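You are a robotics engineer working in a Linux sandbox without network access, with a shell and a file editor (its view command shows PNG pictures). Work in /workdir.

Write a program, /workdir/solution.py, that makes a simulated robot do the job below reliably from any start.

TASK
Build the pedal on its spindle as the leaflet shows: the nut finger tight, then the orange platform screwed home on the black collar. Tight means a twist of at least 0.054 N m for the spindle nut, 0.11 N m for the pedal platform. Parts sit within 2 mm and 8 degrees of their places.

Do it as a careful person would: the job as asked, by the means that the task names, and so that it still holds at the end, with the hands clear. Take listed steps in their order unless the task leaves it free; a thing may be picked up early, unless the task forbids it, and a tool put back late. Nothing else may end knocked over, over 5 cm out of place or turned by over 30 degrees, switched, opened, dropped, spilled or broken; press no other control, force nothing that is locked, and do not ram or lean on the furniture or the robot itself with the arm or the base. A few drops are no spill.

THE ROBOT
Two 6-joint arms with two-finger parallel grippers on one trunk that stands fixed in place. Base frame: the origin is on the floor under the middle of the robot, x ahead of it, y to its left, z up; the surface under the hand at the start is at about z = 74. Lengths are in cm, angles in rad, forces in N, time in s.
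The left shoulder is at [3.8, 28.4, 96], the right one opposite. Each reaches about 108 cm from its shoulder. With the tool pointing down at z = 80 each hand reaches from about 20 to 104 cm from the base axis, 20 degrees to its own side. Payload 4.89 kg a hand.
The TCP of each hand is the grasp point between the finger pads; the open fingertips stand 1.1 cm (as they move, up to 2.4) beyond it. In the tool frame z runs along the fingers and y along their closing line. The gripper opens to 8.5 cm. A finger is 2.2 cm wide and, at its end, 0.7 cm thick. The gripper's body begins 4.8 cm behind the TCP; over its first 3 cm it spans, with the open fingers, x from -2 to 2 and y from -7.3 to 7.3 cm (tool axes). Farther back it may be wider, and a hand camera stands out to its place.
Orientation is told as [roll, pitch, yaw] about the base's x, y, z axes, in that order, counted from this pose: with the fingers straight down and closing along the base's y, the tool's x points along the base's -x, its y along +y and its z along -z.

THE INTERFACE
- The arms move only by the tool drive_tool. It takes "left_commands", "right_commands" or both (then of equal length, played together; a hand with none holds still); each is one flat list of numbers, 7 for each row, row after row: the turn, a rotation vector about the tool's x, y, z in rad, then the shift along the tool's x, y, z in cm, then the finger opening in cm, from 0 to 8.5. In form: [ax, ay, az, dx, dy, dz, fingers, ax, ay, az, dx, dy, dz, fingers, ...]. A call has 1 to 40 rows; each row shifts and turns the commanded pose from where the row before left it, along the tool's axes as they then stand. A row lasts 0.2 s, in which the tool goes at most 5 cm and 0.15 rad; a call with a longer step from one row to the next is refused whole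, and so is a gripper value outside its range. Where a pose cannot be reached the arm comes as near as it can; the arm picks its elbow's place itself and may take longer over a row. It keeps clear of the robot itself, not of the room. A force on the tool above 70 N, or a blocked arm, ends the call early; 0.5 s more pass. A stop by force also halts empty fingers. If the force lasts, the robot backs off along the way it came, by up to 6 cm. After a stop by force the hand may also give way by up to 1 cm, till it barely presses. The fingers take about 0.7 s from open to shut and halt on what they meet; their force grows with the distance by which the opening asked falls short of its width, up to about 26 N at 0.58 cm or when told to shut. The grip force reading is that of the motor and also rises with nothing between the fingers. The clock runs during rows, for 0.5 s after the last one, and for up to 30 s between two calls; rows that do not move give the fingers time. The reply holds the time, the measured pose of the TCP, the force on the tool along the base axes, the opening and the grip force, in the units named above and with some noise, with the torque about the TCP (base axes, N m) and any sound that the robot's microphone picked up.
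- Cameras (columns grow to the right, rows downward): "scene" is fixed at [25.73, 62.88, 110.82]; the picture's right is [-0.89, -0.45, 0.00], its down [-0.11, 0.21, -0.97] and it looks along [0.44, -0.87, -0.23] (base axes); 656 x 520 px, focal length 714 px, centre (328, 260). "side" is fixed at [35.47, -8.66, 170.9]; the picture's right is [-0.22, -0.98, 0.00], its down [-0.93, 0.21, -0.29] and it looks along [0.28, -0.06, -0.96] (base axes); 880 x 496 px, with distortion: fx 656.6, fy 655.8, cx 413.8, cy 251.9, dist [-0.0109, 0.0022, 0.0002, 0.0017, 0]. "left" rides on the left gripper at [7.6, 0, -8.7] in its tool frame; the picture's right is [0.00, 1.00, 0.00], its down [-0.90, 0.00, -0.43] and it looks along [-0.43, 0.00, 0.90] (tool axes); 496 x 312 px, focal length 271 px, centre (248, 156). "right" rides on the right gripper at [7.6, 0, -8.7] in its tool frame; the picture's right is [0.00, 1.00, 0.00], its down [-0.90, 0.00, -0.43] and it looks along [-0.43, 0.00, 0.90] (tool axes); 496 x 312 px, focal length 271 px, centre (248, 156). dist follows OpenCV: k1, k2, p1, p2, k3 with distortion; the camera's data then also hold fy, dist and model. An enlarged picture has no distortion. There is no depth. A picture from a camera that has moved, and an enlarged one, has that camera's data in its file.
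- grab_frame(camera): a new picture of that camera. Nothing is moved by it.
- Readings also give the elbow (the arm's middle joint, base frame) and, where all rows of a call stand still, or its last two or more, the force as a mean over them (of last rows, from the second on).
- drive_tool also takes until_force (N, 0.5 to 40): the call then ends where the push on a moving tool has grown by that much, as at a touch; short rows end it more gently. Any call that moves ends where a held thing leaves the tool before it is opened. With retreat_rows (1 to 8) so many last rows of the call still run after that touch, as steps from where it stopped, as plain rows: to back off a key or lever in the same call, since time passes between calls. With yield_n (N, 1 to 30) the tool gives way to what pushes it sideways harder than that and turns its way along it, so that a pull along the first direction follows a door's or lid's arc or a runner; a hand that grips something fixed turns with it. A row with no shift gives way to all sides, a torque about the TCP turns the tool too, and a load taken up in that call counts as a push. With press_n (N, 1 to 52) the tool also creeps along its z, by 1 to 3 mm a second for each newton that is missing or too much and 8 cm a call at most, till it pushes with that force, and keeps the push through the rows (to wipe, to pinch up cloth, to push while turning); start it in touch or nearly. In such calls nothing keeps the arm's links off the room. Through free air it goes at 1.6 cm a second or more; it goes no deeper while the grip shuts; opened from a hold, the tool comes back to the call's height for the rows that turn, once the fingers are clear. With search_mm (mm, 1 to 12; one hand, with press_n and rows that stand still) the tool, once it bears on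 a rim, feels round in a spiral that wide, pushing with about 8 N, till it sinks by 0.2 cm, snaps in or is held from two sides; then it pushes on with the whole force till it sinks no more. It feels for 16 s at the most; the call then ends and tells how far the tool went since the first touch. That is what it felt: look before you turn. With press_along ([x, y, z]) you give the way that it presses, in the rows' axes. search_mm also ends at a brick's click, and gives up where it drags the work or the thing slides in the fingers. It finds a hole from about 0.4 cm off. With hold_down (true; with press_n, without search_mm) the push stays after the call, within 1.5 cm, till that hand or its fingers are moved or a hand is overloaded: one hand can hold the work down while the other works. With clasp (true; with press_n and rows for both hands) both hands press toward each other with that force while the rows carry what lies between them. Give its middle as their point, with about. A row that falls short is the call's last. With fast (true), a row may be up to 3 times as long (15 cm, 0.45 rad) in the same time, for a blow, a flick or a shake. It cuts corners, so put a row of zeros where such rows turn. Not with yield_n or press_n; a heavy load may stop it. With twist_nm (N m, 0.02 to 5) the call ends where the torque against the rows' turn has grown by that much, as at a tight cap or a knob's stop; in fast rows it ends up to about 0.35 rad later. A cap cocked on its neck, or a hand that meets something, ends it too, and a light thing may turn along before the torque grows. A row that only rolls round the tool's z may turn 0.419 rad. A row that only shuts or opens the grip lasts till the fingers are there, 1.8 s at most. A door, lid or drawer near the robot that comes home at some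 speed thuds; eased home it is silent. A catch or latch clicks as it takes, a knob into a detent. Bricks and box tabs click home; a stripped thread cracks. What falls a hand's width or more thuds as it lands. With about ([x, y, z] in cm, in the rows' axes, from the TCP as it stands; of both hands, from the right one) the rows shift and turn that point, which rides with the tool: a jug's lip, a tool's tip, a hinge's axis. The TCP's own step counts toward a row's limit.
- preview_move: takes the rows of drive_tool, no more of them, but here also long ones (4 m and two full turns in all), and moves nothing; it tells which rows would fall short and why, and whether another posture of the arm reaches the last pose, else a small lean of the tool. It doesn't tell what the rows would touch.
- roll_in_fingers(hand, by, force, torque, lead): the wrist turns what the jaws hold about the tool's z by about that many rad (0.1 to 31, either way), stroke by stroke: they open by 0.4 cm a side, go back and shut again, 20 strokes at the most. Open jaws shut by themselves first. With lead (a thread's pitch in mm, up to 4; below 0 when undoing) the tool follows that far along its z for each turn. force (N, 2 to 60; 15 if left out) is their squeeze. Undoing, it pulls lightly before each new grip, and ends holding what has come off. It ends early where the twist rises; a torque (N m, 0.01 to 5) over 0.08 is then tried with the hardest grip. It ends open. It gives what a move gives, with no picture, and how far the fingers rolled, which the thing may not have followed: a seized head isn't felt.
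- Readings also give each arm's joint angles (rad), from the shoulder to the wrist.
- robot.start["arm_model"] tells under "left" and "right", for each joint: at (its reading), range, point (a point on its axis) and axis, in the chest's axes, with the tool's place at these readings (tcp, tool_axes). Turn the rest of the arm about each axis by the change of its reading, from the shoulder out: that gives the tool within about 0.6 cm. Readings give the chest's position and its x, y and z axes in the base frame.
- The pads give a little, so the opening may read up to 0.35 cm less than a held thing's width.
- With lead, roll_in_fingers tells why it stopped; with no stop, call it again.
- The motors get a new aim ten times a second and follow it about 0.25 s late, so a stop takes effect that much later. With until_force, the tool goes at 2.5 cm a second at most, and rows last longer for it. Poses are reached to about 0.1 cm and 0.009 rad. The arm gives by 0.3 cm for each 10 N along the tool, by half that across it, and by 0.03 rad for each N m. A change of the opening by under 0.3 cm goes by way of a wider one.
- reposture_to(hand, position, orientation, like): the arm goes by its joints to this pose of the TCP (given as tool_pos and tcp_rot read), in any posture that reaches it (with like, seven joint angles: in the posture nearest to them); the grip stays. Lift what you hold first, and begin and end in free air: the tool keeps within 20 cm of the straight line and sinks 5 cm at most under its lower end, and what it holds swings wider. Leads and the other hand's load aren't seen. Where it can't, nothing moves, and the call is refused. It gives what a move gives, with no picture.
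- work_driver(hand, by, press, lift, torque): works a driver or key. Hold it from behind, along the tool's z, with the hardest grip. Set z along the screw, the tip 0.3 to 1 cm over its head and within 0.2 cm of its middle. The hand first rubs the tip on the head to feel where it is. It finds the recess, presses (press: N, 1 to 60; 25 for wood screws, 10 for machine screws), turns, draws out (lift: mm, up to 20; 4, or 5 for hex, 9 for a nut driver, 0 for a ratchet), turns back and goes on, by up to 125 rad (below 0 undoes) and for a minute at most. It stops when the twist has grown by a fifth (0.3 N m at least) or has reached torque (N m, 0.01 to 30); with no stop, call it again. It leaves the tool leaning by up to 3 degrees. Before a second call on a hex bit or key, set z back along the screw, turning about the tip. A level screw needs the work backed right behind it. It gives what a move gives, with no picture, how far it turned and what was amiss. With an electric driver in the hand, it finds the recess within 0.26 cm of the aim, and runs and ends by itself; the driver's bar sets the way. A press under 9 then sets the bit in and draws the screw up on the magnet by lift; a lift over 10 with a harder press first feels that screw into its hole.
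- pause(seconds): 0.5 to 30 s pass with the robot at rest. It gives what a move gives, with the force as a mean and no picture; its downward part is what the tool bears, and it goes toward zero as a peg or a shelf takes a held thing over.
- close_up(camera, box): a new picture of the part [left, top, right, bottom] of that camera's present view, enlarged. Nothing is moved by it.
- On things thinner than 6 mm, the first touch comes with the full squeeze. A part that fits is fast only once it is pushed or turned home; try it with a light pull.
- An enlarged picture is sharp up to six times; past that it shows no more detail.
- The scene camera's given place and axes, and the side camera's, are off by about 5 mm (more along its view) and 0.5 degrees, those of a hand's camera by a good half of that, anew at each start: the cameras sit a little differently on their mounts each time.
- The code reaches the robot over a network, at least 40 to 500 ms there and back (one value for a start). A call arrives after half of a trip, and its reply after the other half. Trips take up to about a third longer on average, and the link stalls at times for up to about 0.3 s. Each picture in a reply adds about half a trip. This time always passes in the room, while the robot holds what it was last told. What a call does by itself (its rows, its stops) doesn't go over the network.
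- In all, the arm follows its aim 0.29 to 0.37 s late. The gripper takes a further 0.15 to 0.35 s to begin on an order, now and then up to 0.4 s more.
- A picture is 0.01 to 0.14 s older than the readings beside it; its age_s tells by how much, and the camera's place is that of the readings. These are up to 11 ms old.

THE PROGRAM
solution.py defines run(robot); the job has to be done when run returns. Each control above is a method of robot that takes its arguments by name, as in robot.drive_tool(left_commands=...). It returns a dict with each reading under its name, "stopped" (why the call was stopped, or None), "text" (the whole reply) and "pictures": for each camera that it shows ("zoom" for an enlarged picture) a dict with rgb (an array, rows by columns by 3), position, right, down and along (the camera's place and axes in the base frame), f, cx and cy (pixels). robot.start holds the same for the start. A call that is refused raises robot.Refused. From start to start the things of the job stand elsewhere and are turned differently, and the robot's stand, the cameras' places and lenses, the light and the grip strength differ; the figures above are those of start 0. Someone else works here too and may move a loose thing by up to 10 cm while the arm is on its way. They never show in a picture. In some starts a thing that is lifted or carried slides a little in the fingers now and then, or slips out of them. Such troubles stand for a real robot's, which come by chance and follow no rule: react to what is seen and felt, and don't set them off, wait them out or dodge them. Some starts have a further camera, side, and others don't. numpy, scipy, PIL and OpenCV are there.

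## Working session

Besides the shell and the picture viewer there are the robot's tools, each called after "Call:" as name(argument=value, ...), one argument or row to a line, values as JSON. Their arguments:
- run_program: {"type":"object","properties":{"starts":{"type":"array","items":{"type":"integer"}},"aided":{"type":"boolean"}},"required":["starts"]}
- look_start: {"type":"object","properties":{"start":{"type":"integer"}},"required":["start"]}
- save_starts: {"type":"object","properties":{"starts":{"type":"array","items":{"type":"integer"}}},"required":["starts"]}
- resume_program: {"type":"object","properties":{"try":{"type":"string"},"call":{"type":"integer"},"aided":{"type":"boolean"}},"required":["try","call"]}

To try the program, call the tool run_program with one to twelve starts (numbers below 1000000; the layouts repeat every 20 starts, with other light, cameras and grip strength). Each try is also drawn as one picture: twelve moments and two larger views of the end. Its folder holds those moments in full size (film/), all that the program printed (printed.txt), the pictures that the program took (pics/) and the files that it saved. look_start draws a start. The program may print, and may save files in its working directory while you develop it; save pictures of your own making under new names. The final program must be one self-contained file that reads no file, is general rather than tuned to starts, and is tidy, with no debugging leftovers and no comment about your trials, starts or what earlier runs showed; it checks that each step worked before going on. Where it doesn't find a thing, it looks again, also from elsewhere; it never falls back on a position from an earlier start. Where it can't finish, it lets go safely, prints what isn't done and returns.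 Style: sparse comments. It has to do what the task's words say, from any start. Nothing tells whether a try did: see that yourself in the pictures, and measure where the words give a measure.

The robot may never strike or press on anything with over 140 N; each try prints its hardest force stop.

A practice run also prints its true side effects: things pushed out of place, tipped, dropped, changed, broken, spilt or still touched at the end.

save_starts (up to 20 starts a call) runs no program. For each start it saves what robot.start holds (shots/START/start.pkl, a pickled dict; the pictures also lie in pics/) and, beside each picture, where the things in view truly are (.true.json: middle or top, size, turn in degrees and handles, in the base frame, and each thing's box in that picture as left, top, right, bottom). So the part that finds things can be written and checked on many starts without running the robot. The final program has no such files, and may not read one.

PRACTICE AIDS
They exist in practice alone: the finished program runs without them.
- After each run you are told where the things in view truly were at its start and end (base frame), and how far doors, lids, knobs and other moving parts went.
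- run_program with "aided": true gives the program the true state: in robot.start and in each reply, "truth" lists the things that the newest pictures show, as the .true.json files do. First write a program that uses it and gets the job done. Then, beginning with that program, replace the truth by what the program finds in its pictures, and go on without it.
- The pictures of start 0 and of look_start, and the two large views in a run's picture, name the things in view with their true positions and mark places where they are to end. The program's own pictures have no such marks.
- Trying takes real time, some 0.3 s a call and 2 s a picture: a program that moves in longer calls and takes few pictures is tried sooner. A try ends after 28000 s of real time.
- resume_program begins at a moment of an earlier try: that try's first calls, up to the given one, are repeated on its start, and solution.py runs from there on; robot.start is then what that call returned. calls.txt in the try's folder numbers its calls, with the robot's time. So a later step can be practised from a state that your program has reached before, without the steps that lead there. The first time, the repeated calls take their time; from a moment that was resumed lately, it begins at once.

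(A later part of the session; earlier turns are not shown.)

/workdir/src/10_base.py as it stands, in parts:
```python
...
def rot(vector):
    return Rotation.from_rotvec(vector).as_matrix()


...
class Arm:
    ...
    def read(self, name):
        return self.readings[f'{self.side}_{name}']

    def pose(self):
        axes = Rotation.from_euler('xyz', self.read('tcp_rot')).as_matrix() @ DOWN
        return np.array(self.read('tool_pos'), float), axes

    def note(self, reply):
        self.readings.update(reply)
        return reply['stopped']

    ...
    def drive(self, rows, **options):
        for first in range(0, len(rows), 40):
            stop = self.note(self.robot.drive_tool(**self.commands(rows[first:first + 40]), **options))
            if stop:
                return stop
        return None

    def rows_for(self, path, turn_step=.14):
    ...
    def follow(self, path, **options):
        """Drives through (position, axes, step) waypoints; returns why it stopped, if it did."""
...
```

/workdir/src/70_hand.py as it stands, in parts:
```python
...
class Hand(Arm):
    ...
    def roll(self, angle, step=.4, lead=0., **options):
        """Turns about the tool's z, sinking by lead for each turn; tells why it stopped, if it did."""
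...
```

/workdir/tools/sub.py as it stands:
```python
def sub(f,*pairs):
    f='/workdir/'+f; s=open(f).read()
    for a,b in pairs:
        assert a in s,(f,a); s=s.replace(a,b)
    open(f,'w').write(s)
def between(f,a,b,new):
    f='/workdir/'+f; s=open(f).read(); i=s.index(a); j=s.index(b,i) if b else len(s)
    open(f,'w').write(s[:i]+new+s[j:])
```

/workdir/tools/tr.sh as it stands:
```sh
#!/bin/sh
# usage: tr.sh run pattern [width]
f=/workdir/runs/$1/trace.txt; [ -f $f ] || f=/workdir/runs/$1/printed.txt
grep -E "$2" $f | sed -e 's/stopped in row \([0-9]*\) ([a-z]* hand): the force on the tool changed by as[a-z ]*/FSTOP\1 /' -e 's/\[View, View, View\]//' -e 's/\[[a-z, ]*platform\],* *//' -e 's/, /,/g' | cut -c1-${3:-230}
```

```bash
cd /workdir; cat src/40_parts.py; cat src/20_plates.py src/30_survey.py
```

```text
# ---- The parts, and fitting their outlines to pictures

def join(curves):
    return tuple(np.concatenate(column) for column in zip(*curves))


class Kind:
    """A sort of turned part: cylinders (radius, from, to) along its axis, and circles on its two end faces."""
    grain, flats, zoom = 1., 0, 6.
    sight = np.array([.06, .12, .2, .35, .55, .8, 1.1, 1.5])

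    def __init__(self, name, half, cylinders, circles, colour, grip):
        self.name, self.half, self.cylinders, self.colour = name, half, cylinders, colour
        self.radius, self.reversible = cylinders[0][0], len(cylinders) == 1
        self.width = 2 * self.radius
        self.grip_at, self.grip_depth = grip
        self.rims = join([circle(r, end * half) for r in circles for end in (-1, 1)] + self.curves())

    def curves(self):
        return [circle(r, h) for r, *ends in self.cylinders for h in ends]

    def flanks(self, across):
        return [(r * across, low, high) for r, low, high in self.cylinders]

    def solid(self, points):
        out, along = np.hypot(points[..., 0], points[..., 1]), points[..., 2]
        within = [(out < r - .01) & (along > low + .005) & (along < high - .005) for r, low, high in self.cylinders]
        return np.any(within, 0)

    def stances(self):
        """The ways in which such a part may rest."""
        whole = np.linspace(0, 2 * np.pi, 24, endpoint=False)
        found = [rot(UP * yaw) for yaw in (whole[:12] / 3 if self.flats else [0])]
        found += [rot(UP * yaw) @ rot([0, np.pi / 2, 0]) for yaw in whole[:12 if self.reversible else 24]]
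        for tilt in (.5, 1.) if self.reversible else (.5, 1., 2.1, 2.6):
            found += [rot(UP * yaw) @ rot([0, tilt, 0]) for yaw in whole[::2]]
        return found + ([] if self.reversible else [rot([0, np.pi, 0])])

    def outline(self, eye):
        """The edges seen from this point in the part's axes, as points and short tangents."""
        flanks = self.flanks(unit(np.cross(UP, eye) + 1e-9))
        points, tangents = join([self.rims] + [line(s * out + low * UP, s * out + high * UP, .13 * self.grain)
                                               for out, low, high in flanks for s in (-1, 1)])
        seen = ~self.solid(points + unit(eye - points) * self.sight[:, None, None]).any(0)
        return points[seen], tangents[seen]


class Hexagon(Kind):
    """A nut; its x axis runs through two corners of its outline, and the fingers close along that line."""
    flats = 6

    def corners(self):
        return [heading(k * np.pi / 3) * self.radius / np.cos(np.pi / 6) for k in range(6)]

    def curves(self):
        corners = self.corners()
        return [line(corners[k] + h * UP, corners[k - 1] + h * UP) for k in range(6) for h in self.cylinders[0][1:]]

    def flanks(self, across):
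        return [(max(self.corners(), key=lambda corner: corner @ across), *self.cylinders[0][1:])]


class Frame(Kind):
    """The platform: an eight-sided frame with a cross bar round a hub; its x axis is square to the frame."""
    grain, flats, zoom = 2.5, 2, 2.
    sight = np.r_[.08, np.arange(.2, 3, .25), np.arange(3, 9, .4)]
    thickness, outer = .8, [(.9, 5.05), (3.3, 5.05), (4.72, 3.63), (4.72, -2.33), (3.3, -3.75), (.9, -3.75)]
    windows = ([(.9, 4.5), (3.07, 4.5), (4.17, 3.4), (4.17, .95), (.9, .95)],
               [(.9, .35), (4.17, .35), (4.17, -2.1), (3.07, -3.2), (.9, -3.2)])

    def curves(self):
        curves = [circle(self.radius, -self.half)]
        for side, face in itertools.product((-1, 1), (-self.thickness, self.thickness)):
            for chain in (self.outer, *self.windows):
                corners = [(face, side * y, z) for y, z in chain]
                curves += [line(a, b, .3) for a, b in zip(corners, corners[1:])]
            curves += [line((face, side * y, z), (0, side * y, z), .3) for y, z in self.outer[1:-1]]
        return curves

    def solid(self, points):
        y, z = abs(points[..., 1]), abs(points[..., 2] - .65)
        depth = np.minimum(np.minimum(4.72 - y, 4.4 - z), (7.7 - y - z) / np.sqrt(2))
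        bars = (depth > .01) & ((depth < .54) | (z < .29))
        return super().solid(points) | bars & (abs(points[..., 0]) < self.thickness - .01)

    def stances(self):
        whole = np.linspace(0, 2 * np.pi, 60, endpoint=False)
        return [rot(UP * yaw) for yaw in whole[:30]] + [rot(UP * yaw) @ rot([0, np.pi / 2, 0]) for yaw in whole]


def green(light, red, blue):
    return ramp(red, -.4, -.55) * ramp(blue, -.3, -.42)


def black(light, red, blue):
    return ramp(light, -.65, -1.) * ramp(np.hypot(red, blue), .4, .25)


def brass(light, red, blue):
    return ramp(blue, -.45, -.65) * ramp(abs(red - .33), .32, .2)


def steel(light, red, blue):
    return ramp(light, .22, .45) * ramp(red, -.15, -.08) * ramp(blue, -.35, -.25)


def steel_and_red(light, red, blue):
    return np.maximum(steel(light, red, blue), ramp(red, .2, .35) * ramp(blue, -.4, -.28))


def orange(light, red, blue):
    return ramp(red, .55, .7) * ramp(blue, -.2, -.35)


SEAL = Kind('seal', .2, [(.89, -.1, .1)], [.57, .82], green, (0, .65))
COLLAR = Kind('collar', .9, [(1.08, -.9, .1), (.75, .1, .9)], [.58], black, (-.4, .35))
BEARING = Kind('bearing', .25, [(.645, -.22, .22)], [.31, .42, .54], steel_and_red, (0, .18))
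SLEEVE = Kind('sleeve', 1.1, [(.505, -1.09, 1.09)], [.32], brass, (0, .4))
NUT = Hexagon('nut', .35, [(.495, -.31, .31)], [.31], steel, (0, .2))
PLATFORM = Frame('platform', 5.05, [(.9, -5.05, .5), (.82, .5, 5.05)], [], orange, (3.95, 1.1))
KINDS = (SEAL, COLLAR, BEARING, SLEEVE, NUT, PLATFORM)


class Part:
    """A part in a pose; the last column of axes is the axis of its bore."""

    def __init__(self, kind, middle, axes):
        self.kind, self.middle, self.axes = kind, np.asarray(middle, float), axes
        if kind.reversible and axes[2, 2] < 0:
            self.axes = axes @ rot([np.pi, 0, 0])
        self.evidence = self.match = 0.

    @property
    def tilt(self):
        return np.arccos(np.clip(self.axes[2, 2], -1, 1))

    @property
    def erect(self):
        return abs(self.axes[2, 2]) > .985

    @property
    def leaning(self):
        return not self.erect and abs(self.axes[2, 2]) > .15

    def points(self):
        return self.middle + self.kind.rims[0] @ self.axes.T

    def bottom(self):
        return self.middle - self.axes[:, 2] * self.kind.half

    def moved(self, shift, turn=(0, 0, 0)):
        return Part(self.kind, self.middle + shift, rot(turn) @ self.axes)

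    def swung(self, pivot, turn):
        return self.moved(pivot + rot(turn) @ (self.middle - pivot) - self.middle, turn)


class Edges:
    """The strength and direction of a view's edges, blurred by so many cm at this point."""

    def __init__(self, view, point, blur):
        self.view = view
        self.scale = view.scale(point)
        sigma = max(.6, blur * self.scale)
        level = np.log(cv2.GaussianBlur(view.rgb, (0, 0), sigma) + 10)
        gy, gx = np.gradient(level, axis=(0, 1))
        xx, yy, xy = (gx * gx).mean(2), (gy * gy).mean(2), (gx * gy).mean(2)
        size = np.sqrt(xx + yy) + 1e-6
        self.field = np.dstack([yy - xx, -2 * xy]) / (size * (size + .08 / np.hypot(sigma, 1)))[..., None]
        self.field = self.field.astype(np.float32)

    def expect(self, part):
        """The part's visible edge points in its own axes, their doubled directions, and their whole length."""
        points, tangents = part.kind.outline((self.view.origin - part.middle) @ part.axes)
        start = self.view.project(part.middle + points @ part.axes.T)
        step = (self.view.project(part.middle + (points + tangents) @ part.axes.T) - start) @ [1, 1j] / self.scale
        step *= self.view.inside(start)
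        doubled = step ** 2 / (abs(step) + 1e-9)
        return points, np.stack([doubled.real, doubled.imag], -1), abs(step).sum()

    def support(self, points, doubled):
        return np.einsum('...nk,nk->...', self.view.sample(self.view.project(points), self.field), doubled)


def best_shift(part, edges, shifts):
    """The part moved by whichever of these shifts fits best."""
    total = length = 0
    for edge in edges:
        points, doubled, size = edge.expect(part)
        total += edge.support(part.middle + points @ part.axes.T + shifts[:, None], doubled)
        length += size
    best = part.moved(shifts[np.argmax(total)])
    best.evidence, best.match = (total.max() - .2 * length) / len(edges), total.max() / max(length, 1e-6)
    return best


def refine(part, edges, freedoms, step=.06):
    """Fits the part to the edges; freedoms are rows of shift and turn along which it may move."""
    freedoms = np.array(freedoms, float)
    for size in (step, step / 2):
        expected = [edge.expect(part) for edge in edges]

        def cost(x):
            change = x @ freedoms
            axes = rot(change[3:]) @ part.axes
            return -sum(edge.support(part.middle + change[:3] + points @ axes.T, doubled)
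                        for edge, (points, doubled, _) in zip(edges, expected))
        simplex = np.vstack([np.zeros(len(freedoms)), size * np.eye(len(freedoms))])
        fit = minimize(cost, simplex[0], method='Nelder-Mead',
                       options=dict(initial_simplex=simplex, xatol=.004, fatol=.01, maxfev=250))
        part = part.moved(*np.split(fit.x @ freedoms, 2))
    return best_shift(part, edges, np.zeros((1, 3)))


def freedoms(part, shifts, turns):
    lever = max(part.kind.radius, part.kind.half)
    return [[*shift, 0, 0, 0] for shift in shifts] + [[0, 0, 0, *turn / lever] for turn in turns]


def all_freedoms(part):
    return freedoms(part, np.eye(3), part.axes.T[:3 if part.kind.flats else 2])


def fit_part(kind, spot, views, bench):
    """The pose of a part of this kind that best explains the views, near the first view's ray to this spot."""
    edges = [Edges(view, spot, .05 * kind.grain) for view in views]
    reach = .4 + .35 * max(kind.radius, kind.half)
    shifts = level_grid((-reach, reach), (-reach, reach), 0, .09 * kind.grain).reshape(-1, 3)
    pixel, guesses = views[0].project(spot), []
    for axes in kind.stances():
        rise = -(kind.rims[0] @ axes[2]).min()
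        for floor in bench.floors_near(spot, 2.5 * kind.grain if abs(axes[2, 2]) > .99 else 0):
            guesses.append(best_shift(Part(kind, views[0].on_level(pixel, floor + rise), axes), edges, shifts))
    guesses.sort(key=lambda part: -part.evidence)
    edges, step = [Edges(view, spot, .025 * kind.grain) for view in views], .06 * kind.grain
    resting = [refine(guess, edges, freedoms(guess, np.eye(3)[:2], [UP] * (kind.flats > 0 or not guess.erect)), step)
               for guess in [guess for guess in guesses if not guess.leaning][:3]]
    resting = max(resting, key=lambda part: part.evidence)
    free = max((refine(guess, edges, all_freedoms(guess), step) for guess in guesses[:3]), key=lambda p: p.evidence)
    if free.leaning and free.match > 1.1 * resting.match and free.evidence > 1.15 * resting.evidence:
        return free
    return resting


def colour_share(part, views):
    """How much of the part's outline is filled with its colour, in the middling view."""
    shares = []
    for view in views:
        mask = np.zeros(view.rgb.shape[:2], np.uint8)
        fill_hull(mask, view.project(part.points()), 1)
        if mask.any():
            shares.append(part.kind.colour(*view.tones()[mask > 0].T).mean())
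    return np.median(shares) if shares else 0.


def plausible(part, views):
    return part.match > .3 and colour_share(part, views) > .2


# ---- The stand and the trays, found by their corner screws

SCREW_Z, SCREW_R, SCREW_HEAD = 74.9, .375, .1
PLATES = {'stand': (6.4, 8.4), 'small parts': (14.4, 9.4), 'large parts': (14.4, 11.4)}
CORNERS = np.array([[-1, -1], [1, -1], [1, 1], [-1, 1]]) / 2


def ring_kernel(inner, outer, cell):
    n = int(outer / cell + 1)
    r = np.hypot(*np.mgrid[-n:n + 1, -n:n + 1]) * cell
    kernel = np.clip((outer - r) / cell + .5, 0, 1) * np.clip((r - inner) / cell + .5, 0, 1)
    return (kernel / kernel.sum()).astype(np.float32)


def peaks(score, floor, spacing, most):
    top = (score >= cv2.dilate(score, np.ones((spacing, spacing), np.uint8))) & (score > floor)
    found = np.argwhere(top)
    return found[np.argsort(-score[top])[:most]]


def find_screws(view):
    """Places of bright, screw-sized dots on an even, darker ground."""
    cell = .12
    grid = level_grid((30, 105), (-65, 65), SCREW_Z, cell)
    pixels = view.project(grid)
    level = view.sample(pixels, np.log(view.rgb.min(2) + 12))
    ring = ring_kernel(.62, .8, cell)
    ground = cv2.filter2D(level, -1, ring)
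    spread = np.sqrt(np.maximum(cv2.filter2D(level ** 2, -1, ring) - ground ** 2, 0))
    score = cv2.filter2D(level, -1, ring_kernel(-1, .36, cell)) - ground - 1.5 * spread
    score[~view.inside(pixels, 4)] = 0
    return grid[tuple(peaks(score, .1, 7, 120).T)]


def centre_screw(view, guess):
    """The pixel at the middle of the screw head near this place, or None if its rim is not whole."""
    angles = np.linspace(0, 2 * np.pi, 32, endpoint=False)
    spokes = np.stack([np.cos(angles), np.sin(angles), 0 * angles], -1)
    radii = np.linspace(.2, .66, 24)
    grey, middle = view.rgb.min(2), np.array(guess, float)
    for _ in range(4):
        pixels = view.project(middle + spokes[:, None] * radii[:, None])
        if not view.inside(pixels).all():
            return None
        fall = np.maximum(-np.diff(view.sample(pixels, grey), axis=1), 0) ** 3 + 1e-6
        rim = fall @ (radii[1:] + radii[:-1]) / 2 / fall.sum(1)
        shift = 2 * rim @ spokes / len(rim)
        middle += shift
    if np.std(rim - spokes @ shift) > .04 or abs(rim.mean() - SCREW_R) > .1:
        return None
    return view.project(middle)


class Plate:
    """A plate that is screwed to the table at its four corners."""

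    def __init__(self, name, middle, yaw):
        self.name, self.middle, self.yaw = name, np.array(middle, float), yaw
        self.pitch = np.array(PLATES[name])

    def place(self, xy):
        xy = np.asarray(xy, float)
        return self.middle + xy[..., :1] * heading(self.yaw) + xy[..., 1:] * heading(self.yaw + np.pi / 2)

    def screws(self):
        return self.place(CORNERS * self.pitch)

    def corners(self, margin=0.):
        return self.place(CORNERS * (self.pitch + 1.6 + 2 * margin))

    def covers(self, point, margin=0.):
        local = (point - self.middle) @ rot(UP * self.yaw)
        return np.all(abs(local[..., :2]) < self.pitch / 2 + .8 + margin, -1)

    def border(self):
        along = np.linspace(.15, .85, 8)[:, None, None]
        return self.screws() * along + np.roll(self.screws(), 1, 0) * (1 - along)

    def looks_right(self, view):
        pixels = view.project(self.border())
        seen = view.inside(pixels)
        if seen.mean() < .5:
            return False
        red, green, blue = np.log(view.sample(pixels)[seen] + 5).T
        if self.name == 'stand':
            return np.mean((blue - red > .3) & (blue > green)) > .55
        return np.mean((abs(blue - red) < .45) & (abs(2 * green - blue - red) < .25) & (green < 5)) > .55


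def find_plates(view):
    """Every plate of which this view shows at least three screws, as (screws seen, plate)."""
    dots = find_screws(view)
    apart = np.linalg.norm(dots[:, None] - dots, axis=-1)
    found = []
    for name, (a, b) in PLATES.items():
        for corner, first in np.argwhere(abs(apart - a) < .35):
            fits = (abs(apart[corner] - b) < .35) & (abs(apart[first] - np.hypot(a, b)) < .4)
            for second in np.flatnonzero(fits):
                side = dots[first] - dots[corner]
                plate = Plate(name, (dots[first] + dots[second]) / 2, wrap(bearing_of(side), np.pi))
                count = np.sum(np.linalg.norm(plate.screws()[:, None] - dots, axis=-1).min(1) < .45)
                if plate.looks_right(view):
                    found.append((count, plate))
    return found


def best_plate(sightings, name, near=None):
    """The plate of this name that was seen most often and most fully."""
    named = [(n, p) for n, p in sightings if p.name == name and (near is None or apart(p.middle, near) < 30)]

    def votes(plate):
        return sum(n - 2.5 for n, p in named if apart(p.middle, plate.middle) < 1.2)
    return max((p for _, p in named), key=votes, default=None)


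def calibrate(arms, views, plates):
    """Fits the two cameras' mounts and the plates' places to the screws in these views."""
    def unpack(x):
        for arm, mount in zip(arms, x[1:15].reshape(2, 7)):
            arm.mount = mount
        for view in views:
            view.set_mount(view.arm.mount)
        for plate, (px, py, yaw) in zip(plates, x[15:].reshape(-1, 3)):
            plate.middle, plate.yaw = np.array([px, py, x[0]]), yaw
        return np.concatenate([plate.screws() for plate in plates])

    def misfit(x):
        screws = unpack(x)
        errors = [(view.project(screws[k]) - pixel) * FOCAL / view.f for view, k, pixel in marks]
        return np.r_[np.ravel(errors), .1 * (x - first) / slack]

    first = np.r_[SCREW_Z, np.zeros(14), np.ravel([[*p.middle[:2], p.yaw] for p in plates])]
    slack = np.r_[.3, [.02, .02, .02, .5, .5, .5, .01] * 2, [2., 2., .1] * len(plates)]
    x, dots = first, [find_screws(view) for view in views]
    for rough in (True, False):
        screws, marks = unpack(x), []
        for (view, seen), (k, screw) in itertools.product(zip(views, dots), enumerate(screws)):
            guess = min(seen, key=lambda dot: apart(dot, screw)) if rough and len(seen) else screw
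            pixel = centre_screw(view, guess) if apart(guess, screw) < 1 else None
            if pixel is not None:
                marks.append((view, k, pixel))
        if any(sum(view.arm is arm and k < 4 for view, k, _ in marks) < 8 for arm in arms):
            return False
        fit = least_squares(misfit, x, loss='soft_l1' if rough else 'cauchy', f_scale=.3, x_scale=slack)
        x = fit.x
    unpack(x)
    return np.median(abs(fit.fun[:2 * len(marks)])) < .35


def balance_colours(arm, views, trays):
    """Takes the colour that the trays have in this arm's camera as its neutral grey."""
    points, samples = np.concatenate([tray.border() for tray in trays]), []
    for view in views:
        if view.arm is arm:
            pixels = view.project(points)
            samples.append(view.sample(pixels)[view.inside(pixels) & (view.sample(pixels, view.past_fingers()) > .9)])
    arm.grey = np.median(np.log(np.concatenate(samples) + 4), 0)
```

```bash
cd /workdir; ls runs | tail -30; cat solution.py | head -60; sh tools/tr.sh 023_start4 'roll|tighten|twist|inspect|run_down|STOP|SOUND|grip_hub|collar' 200 | head -120
```

```text
016_start1
016_start11
016_start14
016_start15
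016_start16
016_start18
016_start19
016_start2
016_start3
016_start4
016_start5
017_start18
018_start18
019_start18
020_start1
020_start10
020_start11
020_start12
020_start14
020_start15
020_start18
020_start4
020_start6
020_start7
020_start8
020_start9
021_start4
022_start4
023_start4
024_start4
import sys; sys.path.insert(0,'/workdir')
import prog, devrun
from prog import *
from devrun import print
def body(spy):
    job=devrun.restore(prog,spy,'020_start4'); h=job.right
    def t(name,rows,k=1,**o):
        p,a=h.pose()
        for _ in range(k): h.drive([r+[8.5] for r in rows],**o)
        q,b=h.pose(); S=np.sum(rows,0)*k
        print(name,'asked',S.round(3),'got',Rotation.from_matrix(a.T@b).as_rotvec().round(3),((q-p)@a).round(2))
    t('z.004',[[0,0,0,0,0,.004]]*40,3)
    t('z.014',[[0,0,0,0,0,-.014]]*40,2)
    t('r.0004',[[0,0,.0004,0,0,0]]*40,2)
    t('r.0044',[[0,0,.0044,0,0,0]]*40,1)
    t('roll+z',[[0,0,.3,0,0,.02]]*7+[[0,0,-.3,0,0,.02]]*7,2)
    t('roll+z small',[[0,0,.3,0,0,.005]]*7+[[0,0,-.3,0,0,.005]]*7,6)
    t('roll+z twist',[[0,0,.3,0,0,.02]]*7+[[0,0,-.3,0,0,.02]]*7,2,twist_nm=.5)
    for sec in (.5,4):
        v=[spy.pause(seconds=sec)['right_wrist_torque'][2] for _ in range(16)]; print(sec,np.mean(v).round(3),np.std(v).round(3))
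    v=[spy.drive_tool(right_commands=[0,0,0,0,0,0,8.5]*10)['right_wrist_torque'][2] for _ in range(16)]; print('rows',np.mean(v).round(3),np.std(v).round(3))
    print(spy.pause(seconds=2)['text'][:900])
def run(robot): devrun.main(robot, prog, body)
n82 t564   r.roll(-3.051) -> None | at [64.29,-1.94,90.6] d[0.02,0.0,-0.05] F[-0.1,-0.8,-0.2] Tz0.03 gap1.03/19.5
n91 t581   r.roll(5.236,0.300 [[press_n,3]]) -> None | at [64.15,-2.09,88.92] d[0.0,0.0,0.0] F[1.2,-2.1,2.6] Tz-0.01 gap1.03/19.4
n98 t594  r.inspect(nut,11.050) -> <nut [64.2,-1.97,86.73] tilt1 yaw27 m0.57 e2.5> | at [53.99,-7.39,97.56] d[-0.0,0.11,0.03] F[0.1,0.3,-1.2] Tz-0.01 gap8.52/0.0 pic21 TRUE nut [64.2,-2.0,86.7] y145 t
n100 t599   r.roll(0.001) -> None | at [64.2,-2.02,90.66] d[0.01,-0.03,-0.01] F[0.1,0.4,-0.7] Tz0.02 gap2.0/0.0
n105 t609   r.roll(4.189,0.300,0.100 [[twist_nm,0.050]]) -> None | at [64.22,-2.0,88.92] d[0.02,0.03,0.02] F[0.1,0.1,0.4] Tz0.02 gap1.01/6.0
n107 t614   r.roll(-4.189) -> None | at [64.15,-2.01,88.96] d[-0.05,0.02,0.06] F[-0.5,0.1,0.4] Tz0.03 gap1.96/0.0
n110 t621   r.roll(4.189,0.300,0.100 [[twist_nm,0.050]]) -> None | at [64.21,-1.97,88.95] d[0.02,0.0,0.09] F[0.7,-0.6,-0.4] Tz-0.04 gap0.98/4.5
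n112 t625   r.roll(-4.189) -> None | at [64.18,-1.95,89.03] d[-0.01,0.02,0.17] F[0.2,0.3,-0.2] Tz0.03 gap1.99/0.1
n115 t632   r.roll(4.189,0.300,0.100 [[twist_nm,0.050]]) -> None | at [64.18,-2.0,88.95] d[0.0,-0.03,0.14] F[2.5,0.5,-0.3] Tz0.02 gap0.99/4.0
n117 t636   r.roll(-4.189) -> None | at [64.15,-1.98,88.98] d[-0.03,-0.01,0.17] F[0.0,0.4,-0.5] Tz-0.01 gap2.01/0.0
n120 t643   r.roll(4.189,0.300,0.100 [[twist_nm,0.050]]) -> None | at [64.2,-2.0,88.93] d[0.03,-0.03,0.19] F[0.4,0.9,0.7] Tz0.03 gap1.0/3.9
n122 t648   r.roll(-4.189) -> None | at [64.16,-1.97,88.95] d[-0.01,0.0,0.21] F[-0.7,0.4,0.5] Tz-0.01 gap2.02/0.1
n125 t654   r.roll(4.189,0.300,0.100 [[twist_nm,0.050]]) -> None | at [64.2,-2.0,88.86] d[0.03,-0.03,0.18] F[1.1,-2.3,0.6] Tz-0.02 gap1.0/4.1
n127 t659   r.roll(-4.189) -> None | at [64.08,-2.0,88.9] d[-0.09,-0.03,0.22] F[0.5,0.3,-0.1] Tz-0.02 gap2.0/0.1
n131 t667   r.roll(4.189,0.300,0.100 [[twist_nm,0.050]]) -> None | at [64.21,-2.0,88.8] d[0.02,-0.03,0.18] F[-0.7,-0.6,-0.8] Tz0.03 gap0.99/4.5
n133 t671   r.roll(-4.189) -> None | at [64.19,-1.98,88.82] d[-0.0,-0.01,0.2] F[-1.5,-0.6,-0.8] Tz0.01 gap2.01/0.0
n136 t679   r.roll(4.189,0.300,0.100 [[twist_nm,0.050]]) -> None | at [64.18,-1.97,88.74] d[0.0,0.0,0.2] F[0.1,-0.3,-0.3] Tz0.02 gap0.99/4.7
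n138 t684   r.roll(-4.189) -> None | at [64.18,-1.97,88.82] d[0.0,0.0,0.28] F[0.0,0.2,-0.8] Tz-0.01 gap2.01/0.1
      STOP drive_tool stopped in row 13 (right hand): the held thing left the tool; the commanded pose is now the measured one
n142 t692   r.roll(4.189,0.300,0.100 [[twist_nm,0.050]]) -> stopped in row 13 (right hand): the held thing left the tool; the comm | at [64.17,-1.87,89.0] d[0.0,0.0,0.0] F[-0.2,-0.1,0.3] Tz0.0 gap0.72
n144 t696   r.roll(-2.094) -> None | at [64.15,-1.86,89.0] d[-0.02,0.01,0.0] F[-0.4,-0.2,-0.9] Tz0.0 gap1.99/0.1
n147 t700    r.roll(0.040) -> None | at [64.16,-2.01,88.43] d[-0.0,-0.03,-0.02] F[1.7,-2.8,-0.2] Tz-0.06 gap1.09/20.0
n148 t701    r.roll(0.040) -> None | at [64.2,-2.0,88.42] d[0.04,-0.02,-0.03] F[-0.6,-1.5,0.5] Tz-0.02 gap1.04/19.9
n149 t702    r.roll(0.040) -> None | at [64.21,-2.0,88.43] d[0.05,-0.02,-0.02] F[-0.6,0.0,-0.1] Tz-0.01 gap1.02/19.8
n150 t704    r.roll(0.040) -> None | at [64.21,-2.0,88.43] d[0.05,-0.02,-0.02] F[0.0,-0.3,1.0] Tz0.03 gap1.02/19.8
n151 t705    r.roll(0.040) -> None | at [64.21,-2.0,88.43] d[0.05,-0.02,-0.02] F[-0.1,0.2,0.0] Tz0.1 gap1.02/19.8
n156 t711    r.twist(5) -> 0.046 | at [64.21,-2.0,88.43] d[0.05,-0.02,-0.02] F[0.4,0.1,0.4] Tz0.04 gap1.02/19.4
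n157 t712    r.roll(0.040) -> None | at [64.21,-2.0,88.43] d[0.05,-0.02,-0.02] F[-0.1,0.2,0.0] Tz0.03 gap1.02/19.4
n158 t714    r.roll(0.040) -> None | at [64.21,-2.0,88.43] d[0.05,-0.02,-0.02] F[0.5,0.2,0.0] Tz0.07 gap1.02/19.6
n163 t720    r.twist(5) -> 0.044 | at [64.21,-2.0,88.43] d[0.05,-0.02,-0.02] F[-0.2,-0.1,-1.1] Tz0.07 gap1.02/20.1
n164 t721    r.roll(0.040) -> None | at [64.21,-2.0,88.43] d[0.05,-0.02,-0.02] F[0.4,0.3,-0.3] Tz0.08 gap1.02/19.7
n169 t728    r.twist(5) -> 0.052 | at [64.21,-2.0,88.43] d[0.05,-0.02,-0.02] F[-0.1,-0.2,0.3] Tz0.04 gap1.02/19.5
n170 t730    r.roll(0.040) -> None | at [64.21,-2.0,88.43] d[0.05,-0.02,-0.02] F[-0.4,-0.7,-0.1] Tz0.05 gap1.02/19.8
n171 t731    r.roll(0.040) -> None | at [64.19,-2.01,88.43] d[0.03,-0.03,-0.02] F[-0.4,0.9,-1.2] Tz0.07 gap1.04/20.0
n176 t737    r.twist(5) -> 0.050 | at [64.2,-2.01,88.45] d[0.04,-0.03,-0.0] F[-0.2,0.4,-0.3] Tz0.03 gap0.99/19.7
n177 t738    r.roll(0.040) -> None | at [64.2,-2.01,88.45] d[0.04,-0.03,-0.0] F[-0.6,0.2,0.9] Tz0.12 gap0.99/20.0
n182 t745    r.twist(5) -> 0.056 | at [64.19,-2.01,88.46] d[0.03,-0.03,0.01] F[-1.0,0.7,0.3] Tz0.03 gap0.99/20.0
n183 t746    r.roll(0.040) -> None | at [64.19,-2.01,88.47] d[0.03,-0.03,0.02] F[-0.2,-0.8,-0.1] Tz0.07 gap1.05/19.6
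n188 t753    r.twist(5) -> 0.078 | at [64.2,-2.0,88.52] d[0.04,-0.02,0.07] F[-0.1,-0.5,0.0] Tz0.09 gap1.05/20.1
n189 t755    r.roll(0.040) -> None | at [64.2,-2.0,88.52] d[0.04,-0.02,0.07] F[0.2,-0.2,2.9] Tz0.11 gap1.05/20.3
n194 t761    r.twist(5) -> 0.088 | at [64.2,-2.0,88.47] d[0.04,-0.02,0.02] F[-0.1,-0.6,1.3] Tz0.12 gap1.05/20.1
n195 t762    r.roll(0.040) -> None | at [64.2,-2.0,88.46] d[0.04,-0.02,0.01] F[-0.1,-0.7,2.4] Tz0.14 gap1.05/20.3
n200 t769    r.twist(5) -> 0.084 | at [64.18,-2.01,88.42] d[0.02,-0.03,-0.03] F[-0.1,-0.2,1.4] Tz0.12 gap1.05/19.8
n201 t770    r.roll(0.040) -> None | at [64.19,-2.01,88.42] d[0.03,-0.03,-0.03] F[0.6,0.5,-0.3] Tz0.1 gap1.05/19.5
n206 t776    r.twist(5) -> 0.090 | at [64.19,-2.01,88.42] d[0.03,-0.03,-0.03] F[1.0,-0.1,0.2] Tz0.06 gap1.05/19.8
n207 t778    r.roll(0.040) -> None | at [64.19,-2.01,88.42] d[0.03,-0.03,-0.03] F[0.9,-0.2,-0.8] Tz0.11 gap1.05/20.1
n212 t784    r.twist(5) -> 0.108 | at [64.19,-2.01,88.41] d[0.03,-0.03,-0.04] F[-0.1,0.2,0.0] Tz0.11 gap1.05/19.9
n218 t792    r.twist(6) -> 0.117 | at [64.19,-2.01,88.41] d[0.03,-0.03,-0.04] F[0.4,-0.3,-0.6] Tz0.1 gap1.05/19.5
n218 t792   r.tighten(0.094,1.400) -> 0.117 | at [64.19,-2.01,88.41] d[0.03,-0.03,-0.04] F[0.4,-0.3,-0.6] Tz0.1 gap1.05/19.5
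n219 t794  run_down(<nut [64.2,-1.97,86.73] tilt1 yaw27 m0.57 e2.5>,3.050,5.236) -> 0.117
n223 t799  r.inspect(nut,11.050) -> <nut [64.21,-1.96,86.22] tilt5 yaw24 m0.46 e1.8> | at [54.11,-7.57,97.55] d[0.08,-0.02,0.02] F[0.1,-0.1,0.2] Tz0.01 gap8.52/0.0 pic23 TRUE nut [64.2,-2.0,86.2] y85 
n253 t852  r.roll(-2.613,0.250) -> None | at [64.1,-2.0,98.5] d[-0.04,-0.05,0.05] F[0.3,-0.3,-1.1] Tz-0.01 gap1.8/16.4
n261 t886  r.inspect(platform,6.950) -> <platform [64.32,-1.87,87.12] tilt1 yaw59 m0.58 e28.8> | at [54.14,3.52,98.04] d[0.1,-0.05,-0.06] F[0.3,0.6,0.0] Tz0.0 gap8.53/0.2 pic32 TRUE platform [64.2,-2.
n275 t916   hold_collar() -> None
n282 t931   grip_hub(<platform [64.32,-1.87,87.12] tilt1 yaw59 m0.58 e28.8>,2.900) -> None
n283 t934   r.roll(3.142,0.250,0.100 [[twist_nm,0.060]]) -> None | at [64.17,-1.98,92.46] d[-0.01,-0.02,0.14] F[-0.2,-0.5,-0.6] Tz0.03 gap1.86/19.6
n292 t954   grip_hub(<platform [64.32,-1.87,87.07] tilt1 yaw-122 m0.00 e0.0>,2.900) -> None
n293 t959   r.roll(3.142,0.250,0.100 [[twist_nm,0.060]]) -> None | at [64.15,-2.01,92.4] d[-0.0,-0.03,0.1] F[0.4,0.4,-0.9] Tz0.03 gap1.81/20.1
n301 t979   grip_hub(<platform [64.32,-1.87,87.02] tilt1 yaw58 m0.00 e0.0>,2.900) -> None
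n302 t984   r.roll(3.142,0.250,0.100 [[twist_nm,0.060]]) -> None | at [64.12,-2.0,92.35] d[-0.04,-0.01,0.1] F[0.5,0.0,0.1] Tz0.03 gap1.82/17.9
n310 t1004   grip_hub(<platform [64.32,-1.87,86.97] tilt1 yaw-122 m0.00 e0.0>,2.900) -> None
n311 t1007   r.roll(3.142,0.250,0.100 [[twist_nm,0.060]]) -> None | at [64.14,-1.97,92.33] d[-0.04,0.01,0.13] F[-0.6,0.1,-0.3] Tz-0.02 gap1.82/17.6
n319 t1027   grip_hub(<platform [64.32,-1.87,86.92] tilt1 yaw58 m0.00 e0.0>,2.900) -> None
n320 t1031   r.roll(3.142,0.250,0.100 [[twist_nm,0.060]]) -> None | at [64.13,-2.01,92.22] d[-0.05,-0.04,0.07] F[1.6,0.7,-0.6] Tz0.01 gap1.86/17.3
n329 t1051   grip_hub(<platform [64.32,-1.87,86.87] tilt1 yaw-122 m0.00 e0.0>,2.900) -> None
n330 t1055   r.roll(3.142,0.250,0.100 [[twist_nm,0.060]]) -> None | at [64.19,-1.97,92.18] d[0.01,-0.01,0.07] F[0.6,-0.9,0.3] Tz0.01 gap1.85/19.8
n338 t1073   grip_hub(<platform [64.32,-1.87,86.83] tilt1 yaw58 m0.00 e0.0>,2.900) -> None
n339 t1077   r.roll(3.142,0.250,0.100 [[twist_nm,0.060]]) -> None | at [64.15,-2.01,92.12] d[-0.01,-0.02,0.05] F[-0.3,-1.5,-0.1] Tz-0.01 gap1.86/20.0
n348 t1096   grip_hub(<platform [64.32,-1.87,86.83] tilt1 yaw-122 m0.00 e0.0>,2.900) -> None
      STOP drive_tool stopped in row 13 (right hand): the torque grew by the amount asked; the commanded pose is now the measured one
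n349 t1100   r.roll(3.142,0.250,0.100 [[twist_nm,0.060]]) -> stopped in row 13 (right hand): the torque grew by the amount asked; t | at [64.2,-2.05,92.17] d[0.0,0.0,0.0] F[-1.1,0.0,0.4] Tz-0.12 gap1.
n350 t1101    r.roll(0.040) -> None | at [64.2,-2.05,92.17] d[0.0,0.0,0.0] F[0.4,-0.1,-0.3] Tz0.08 gap1.86/20.4
n351 t1102    r.roll(0.040) -> None | at [64.2,-2.04,92.17] d[0.0,0.01,0.0] F[-0.5,-0.1,0.7] Tz0.15 gap1.86/20.1
n356 t1109    r.twist(5) -> 0.086 | at [64.2,-2.04,92.17] d[0.0,0.01,0.0] F[0.0,-0.9,-0.6] Tz0.05 gap1.86/19.5
n357 t1110    r.roll(0.040) -> None | at [64.2,-2.04,92.17] d[0.0,0.01,0.0] F[0.6,0.1,0.0] Tz0.1 gap1.86/19.9
n358 t1111    r.roll(0.040) -> None | at [64.2,-2.03,92.17] d[0.0,0.02,0.0] F[-0.2,-0.2,0.5] Tz0.14 gap1.86/19.8
n363 t1118    r.twist(5) -> 0.098 | at [64.2,-2.04,92.17] d[0.0,0.01,0.0] F[0.1,0.7,-0.1] Tz0.09 gap1.86/20.2
n364 t1119    r.roll(0.040) -> None | at [64.19,-2.03,92.17] d[-0.01,0.02,0.0] F[1.0,0.3,0.6] Tz0.15 gap1.86/19.6
n369 t1125    r.twist(5) -> 0.114 | at [64.19,-2.04,92.17] d[-0.01,0.01,0.0] F[0.4,-0.6,0.1] Tz0.1 gap1.86/19.5
n370 t1126    r.roll(0.040) -> None | at [64.19,-2.03,92.17] d[-0.01,0.02,0.0] F[0.0,0.1,-0.1] Tz0.14 gap1.86/19.0
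n375 t1133    r.twist(5) -> 0.124 | at [64.19,-2.03,92.17] d[-0.01,0.02,0.0] F[-0.5,0.2,0.8] Tz0.09 gap1.86/19.8
n376 t1134    r.roll(0.040) -> None | at [64.19,-2.03,92.16] d[-0.01,0.02,-0.01] F[1.0,0.9,0.5] Tz0.14 gap1.86/20.1
n381 t1140    r.twist(5) -> 0.116 | at [64.19,-2.03,92.16] d[-0.01,0.02,-0.01] F[0.2,0.0,-0.9] Tz0.12 gap1.86/19.4
n382 t1142    r.roll(0.040) -> None | at [64.21,-2.05,92.17] d[0.01,0.0,0.0] F[0.0,0.2,-0.5] Tz0.19 gap1.86/19.8
n387 t1148    r.twist(5) -> 0.134 | at [64.21,-2.05,92.17] d[0.01,0.0,0.0] F[-0.6,0.4,-0.3] Tz0.15 gap1.86/19.4
n388 t1149    r.roll(0.040) -> None | at [64.21,-2.05,92.17] d[0.01,0.0,0.0] F[0.5,0.6,0.6] Tz0.17 gap1.86/20.0
n393 t1156    r.twist(5) -> 0.152 | at [64.21,-2.05,92.17] d[0.01,0.0,0.0] F[-0.6,-0.7,-0.2] Tz0.18 gap1.86/19.2
n394 t1157    r.roll(0.040) -> None | at [64.21,-2.04,92.16] d[0.01,0.01,-0.01] F[0.0,0.8,0.5] Tz0.17 gap1.86/19.5
n399 t1163    r.twist(5) -> 0.158 | at [64.21,-2.05,92.16] d[0.01,0.0,-0.01] F[-0.7,0.1,-0.2] Tz0.14 gap1.86/20.0
n400 t1165    r.roll(0.040) -> None | at [64.21,-2.04,92.16] d[0.01,0.01,-0.01] F[1.0,-0.6,-0.1] Tz0.17 gap1.86/19.5
n405 t1171    r.twist(5) -> 0.152 | at [64.21,-2.04,92.16] d[0.01,0.01,-0.01] F[-0.4,0.5,-0.3] Tz0.08 gap1.86/19.6
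n406 t1172    r.roll(0.040) -> None | at [64.21,-2.04,92.16] d[0.01,0.01,-0.01] F[0.1,-0.9,0.0] Tz0.2 gap1.86/19.6
n411 t1179    r.twist(5) -> 0.182 | at [64.21,-2.04,92.16] d[0.01,0.01,-0.01] F[0.7,0.1,0.0] Tz0.17 gap1.86/19.8
n417 t1187    r.twist(6) -> 0.118 | at [64.21,-2.04,92.16] d[0.01,0.01,-0.01] F[-0.4,0.6,0.5] Tz0.12 gap1.86/19.3
n417 t1187   r.tighten(0.160,1.300) -> 0.118 | at [64.21,-2.04,92.16] d[0.01,0.01,-0.01] F[-0.4,0.6,0.5] Tz0.12 gap1.86/19.3
n426 t1207   grip_hub(<platform [64.32,-1.87,86.83] tilt1 yaw44 m0.00 e0.0>,2.900) -> None
      STOP drive_tool stopped in row 2 (right hand): the torque grew by the amount asked; the commanded pose is now the measured one
n427 t1208   r.roll(3.142,0.250,0.100 [[twist_nm,0.060]]) -> stopped in row 2 (right hand): the torque grew by the amount asked; th | at [64.3,-1.98,92.09] d[0.0,0.0,0.0] F[0.0,-1.1,0.4] Tz-0.05 gap1.
n428 t1209    r.roll(0.040) -> None | at [64.29,-1.99,92.07] d[-0.01,-0.01,-0.02] F[-0.1,0.3,0.3] Tz0.1 gap1.85/19.0
n429 t1210    r.roll(0.040) -> None | at [64.29,-1.99,92.07] d[-0.01,-0.01,-0.02] F[0.3,-0.2,0.2] Tz0.17 gap1.85/19.1
n434 t1216    r.twist(5) -> 0.108 | at [64.28,-2.0,92.07] d[-0.02,-0.02,-0.02] F[-0.6,-0.2,-0.1] Tz0.11 gap1.85/19.3
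n435 t1218    r.roll(0.040) -> None | at [64.28,-2.0,92.07] d[-0.02,-0.02,-0.02] F[0.6,-0.7,0.7] Tz0.16 gap1.85/18.9
n440 t1224    r.twist(5) -> 0.094 | at [64.28,-2.0,92.07] d[-0.02,-0.02,-0.02] F[-0.5,0.4,-0.1] Tz0.09 gap1.85/19.7
n441 t1225    r.roll(0.040) -> None | at [64.28,-2.0,92.07] d[-0.02,-0.02,-0.02] F[-0.3,-0.7,0.2] Tz0.06 gap1.85/19.3
n442 t1226    r.roll(0.040) -> None | at [64.28,-2.0,92.07] d[-0.02,-0.02,-0.02] F[-0.4,-0.6,0.4] Tz0.1 gap1.85/19.2
n443 t1228    r.roll(0.040) -> None | at [64.28,-2.0,92.07] d[-0.02,-0.02,-0.02] F[0.3,-0.5,0.0] Tz0.1 gap1.85/19.1
n444 t1229    r.roll(0.040) -> None | at [64.28,-1.99,92.07] d[-0.02,-0.01,-0.02] F[0.0,0.1,0.3] Tz0.1 gap1.85/19.4
n445 t1230    r.roll(0.040) -> None | at [64.28,-1.99,92.07] d[-0.02,-0.01,-0.02] F[-0.4,0.1,0.8] Tz0.14 gap1.85/19.0
n450 t1236    r.twist(5) -> 0.074 | at [64.28,-2.0,92.07] d[-0.02,-0.02,-0.02] F[-0.2,-0.8,0.0] Tz0.09 gap1.85/19.2
n451 t1238    r.roll(0.040) -> None | at [64.28,-1.99,92.07] d[-0.02,-0.01,-0.02] F[0.0,-0.4,-0.1] Tz0.16 gap1.85/19.5
n456 t1244    r.twist(5) -> 0.116 | at [64.27,-2.0,92.07] d[-0.03,-0.02,-0.02] F[0.3,-0.8,0.5] Tz0.1 gap1.85/18.8
n457 t1245    r.roll(0.040) -> None | at [64.32,-1.96,92.07] d[0.02,0.02,-0.02] F[-1.3,-0.7,1.3] Tz0.18 gap1.85/19.2
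n462 t1252    r.twist(5) -> 0.128 | at [64.33,-1.97,92.07] d[0.03,0.01,-0.02] F[-1.5,-1.4,0.6] Tz0.12 gap1.85/19.3
n463 t1253    r.roll(0.040) -> None | at [64.29,-1.98,92.07] d[-0.01,0.0,-0.02] F[-1.6,-0.4,0.2] Tz0.18 gap1.85/19.7
n468 t1259    r.twist(5) -> 0.134 | at [64.31,-1.97,92.07] d[0.01,0.01,-0.02] F[-0.5,-0.8,-0.2] Tz0.08 gap1.85/18.7
n469 t1260    r.roll(0.040) -> None | at [64.27,-1.99,92.07] d[-0.03,-0.01,-0.02] F[-2.3,-1.2,-0.2] Tz0.15 gap1.85/18.9
n474 t1267    r.twist(5) -> 0.104 | at [64.27,-1.99,92.07] d[-0.03,-0.01,-0.02] F[-0.9,0.2,0.1] Tz0.1 gap1.85/19.7
n475 t1268    r.roll(0.040) -> None | at [64.31,-1.97,92.07] d[0.01,0.01,-0.02] F[-0.8,-0.3,-0.3] Tz0.09 gap1.85/19.0
n476 t1270    r.roll(0.040) -> None | at [64.29,-1.98,92.09] d[-0.01,0.0,0.0] F[0.5,-0.8,-0.8] Tz0.08 gap1.85/19.5
n477 t1271    r.roll(0.040) -> None | at [64.26,-2.0,92.08] d[-0.04,-0.02,-0.01] F[-0.5,0.4,-0.2] Tz0.1 gap1.85/19.2
```

```bash
cd /workdir; cat runs/024_start4/trace.txt | head -30; cat > /tmp/e1.py <<'EOF'
import sys; sys.path.insert(0,'/workdir/tools')
from sub import *
between('src/10_base.py','    def rows_for(','    def follow(','''    def rows_for(self, path, turn_step=.14):
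        """Rows through these waypoints, with shifts in the tenths of a mm that the robot works in."""
        rows, here, axes = [], self.aim, self.aim_axes
        for goal, goal_axes, step in path:
            start, turn = here, Rotation.from_matrix(axes.T @ goal_axes).as_rotvec()
            n = int(np.ceil(max(np.linalg.norm(goal - start) / step, np.linalg.norm(turn) / turn_step) - 1e-6))
            for i in range(1, n + 1):
                shift = np.round((start + (goal - start) * i / n - here) @ axes, 2)
                rows.append([*(turn / n), *shift, self.opening])
                here, axes = here + axes @ shift, axes @ rot(turn / n)
        return rows

''')
between('src/70_hand.py','    def roll(',None,'''    def roll(self, angle, step=.4, lead=0., **options):
        """Turns about the tool's z, sinking by lead for each turn; tells why it stopped, if it did."""
        n = int(abs(angle) / step) + 1
        depths = np.round(np.linspace(0, lead * angle / (2 * np.pi), n + 1), 2)
        stop = self.drive([[0, 0, angle / n, 0, 0, sink, self.opening] for sink in np.diff(depths)], **options)
        self.aim, self.aim_axes = self.aim + depths[-1] * self.aim_axes[:, 2], self.aim_axes @ rot([0, 0, angle])
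        if stop or 'press_n' in options:
            self.aim, self.aim_axes = self.pose()
        return stop

    def twist(self, readings=5):
        """The mean twist with which the tool is tightening."""
        values = [self.read('wrist_torque')[2]]
        while len(values) < readings:
            self.note(self.robot.pause(seconds=.5))
            values.append(self.read('wrist_torque')[2])
        return np.mean(values)

    def tighten(self, goal, most, step=.04):
        """Turns on in small steps until the twist has reached the goal; gives the highest twist on the way."""
        twists, highest = [0., 0.], 0.
        for _ in range(int(most / step)):
            self.roll(step)
            twists.append(self.twist())
            highest = max(highest, np.mean(twists[-3:]))
            if highest > goal:
                break
        return highest


''')
EOF
python3 /tmp/e1.py
```

```text
z.004 asked [0.   0.   0.   0.   0.   0.48] got [-0.     0.002 -0.   ] [-0.01 -0.    0.  ]
z.014 asked [ 0.    0.    0.    0.    0.   -1.12] got [0. 0. 0.] [-0.01 -0.   -0.83]
r.0004 asked [0.    0.    0.032 0.    0.    0.   ] got [0.    0.    0.027] [0.01 0.03 0.04]
r.0044 asked [0.    0.    0.176 0.    0.    0.   ] got [0.    0.    0.172] [-0.   -0.01 -0.04]
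roll+z asked [ 0.    0.   -0.    0.    0.    0.56] got [-0.002  0.     0.002] [-0.   -0.02  0.57]
roll+z small asked [ 0.    0.   -0.    0.    0.    0.42] got [-0.002 -0.002 -0.004] [-0.   -0.02  0.87]
roll+z twist asked [ 0.    0.   -0.    0.    0.    0.56] got [ 0.001 -0.002  0.005] [-0.03  0.04  0.53]
0.5 0.001 0.016
4 -0.003 0.026
rows -0.001 0.017
clock: 685.3
left_tool_pos: [45.96, 30.05, 103.98]
left_tcp_rot: [-0.002, 0.0, 0.003]
left_contact_force: [0.4, -0.3, 0.2]
left_mean force: [-0.13, 0.09, -0.05]
left_wrist_torque: [-0.02, -0.02, -0.01]
left_finger_gap: 8.52
left_grip_force: 0.0
left_joint angles: [-0.037, -0.202, 0.0, 2.016, 1.813, 1.569, -0.033]
left_elbow: [-2.44, 40.82, 137.5]
right_tool_pos: [46.16, -33.85, 102.75]
right_tcp_rot: [0.0, -0.005, -0.204]
right_contact_force: [0.1, 0.3, -1.2]
right_mean force: [-0.24, -0.07, -0.05]
right_wrist_torque: [-0.01, 0.04, 0.02]
right_finger_gap: 8.54
right_grip_force: 0.0
right_joint angles: [-0.133, -0.216, 0.0, 2.061, 1.85, 1.571, 0.072]
right_elbow: [-2.95, -40.04, 137.52]
chest position: [0.0, -0.0, 96.0]
```

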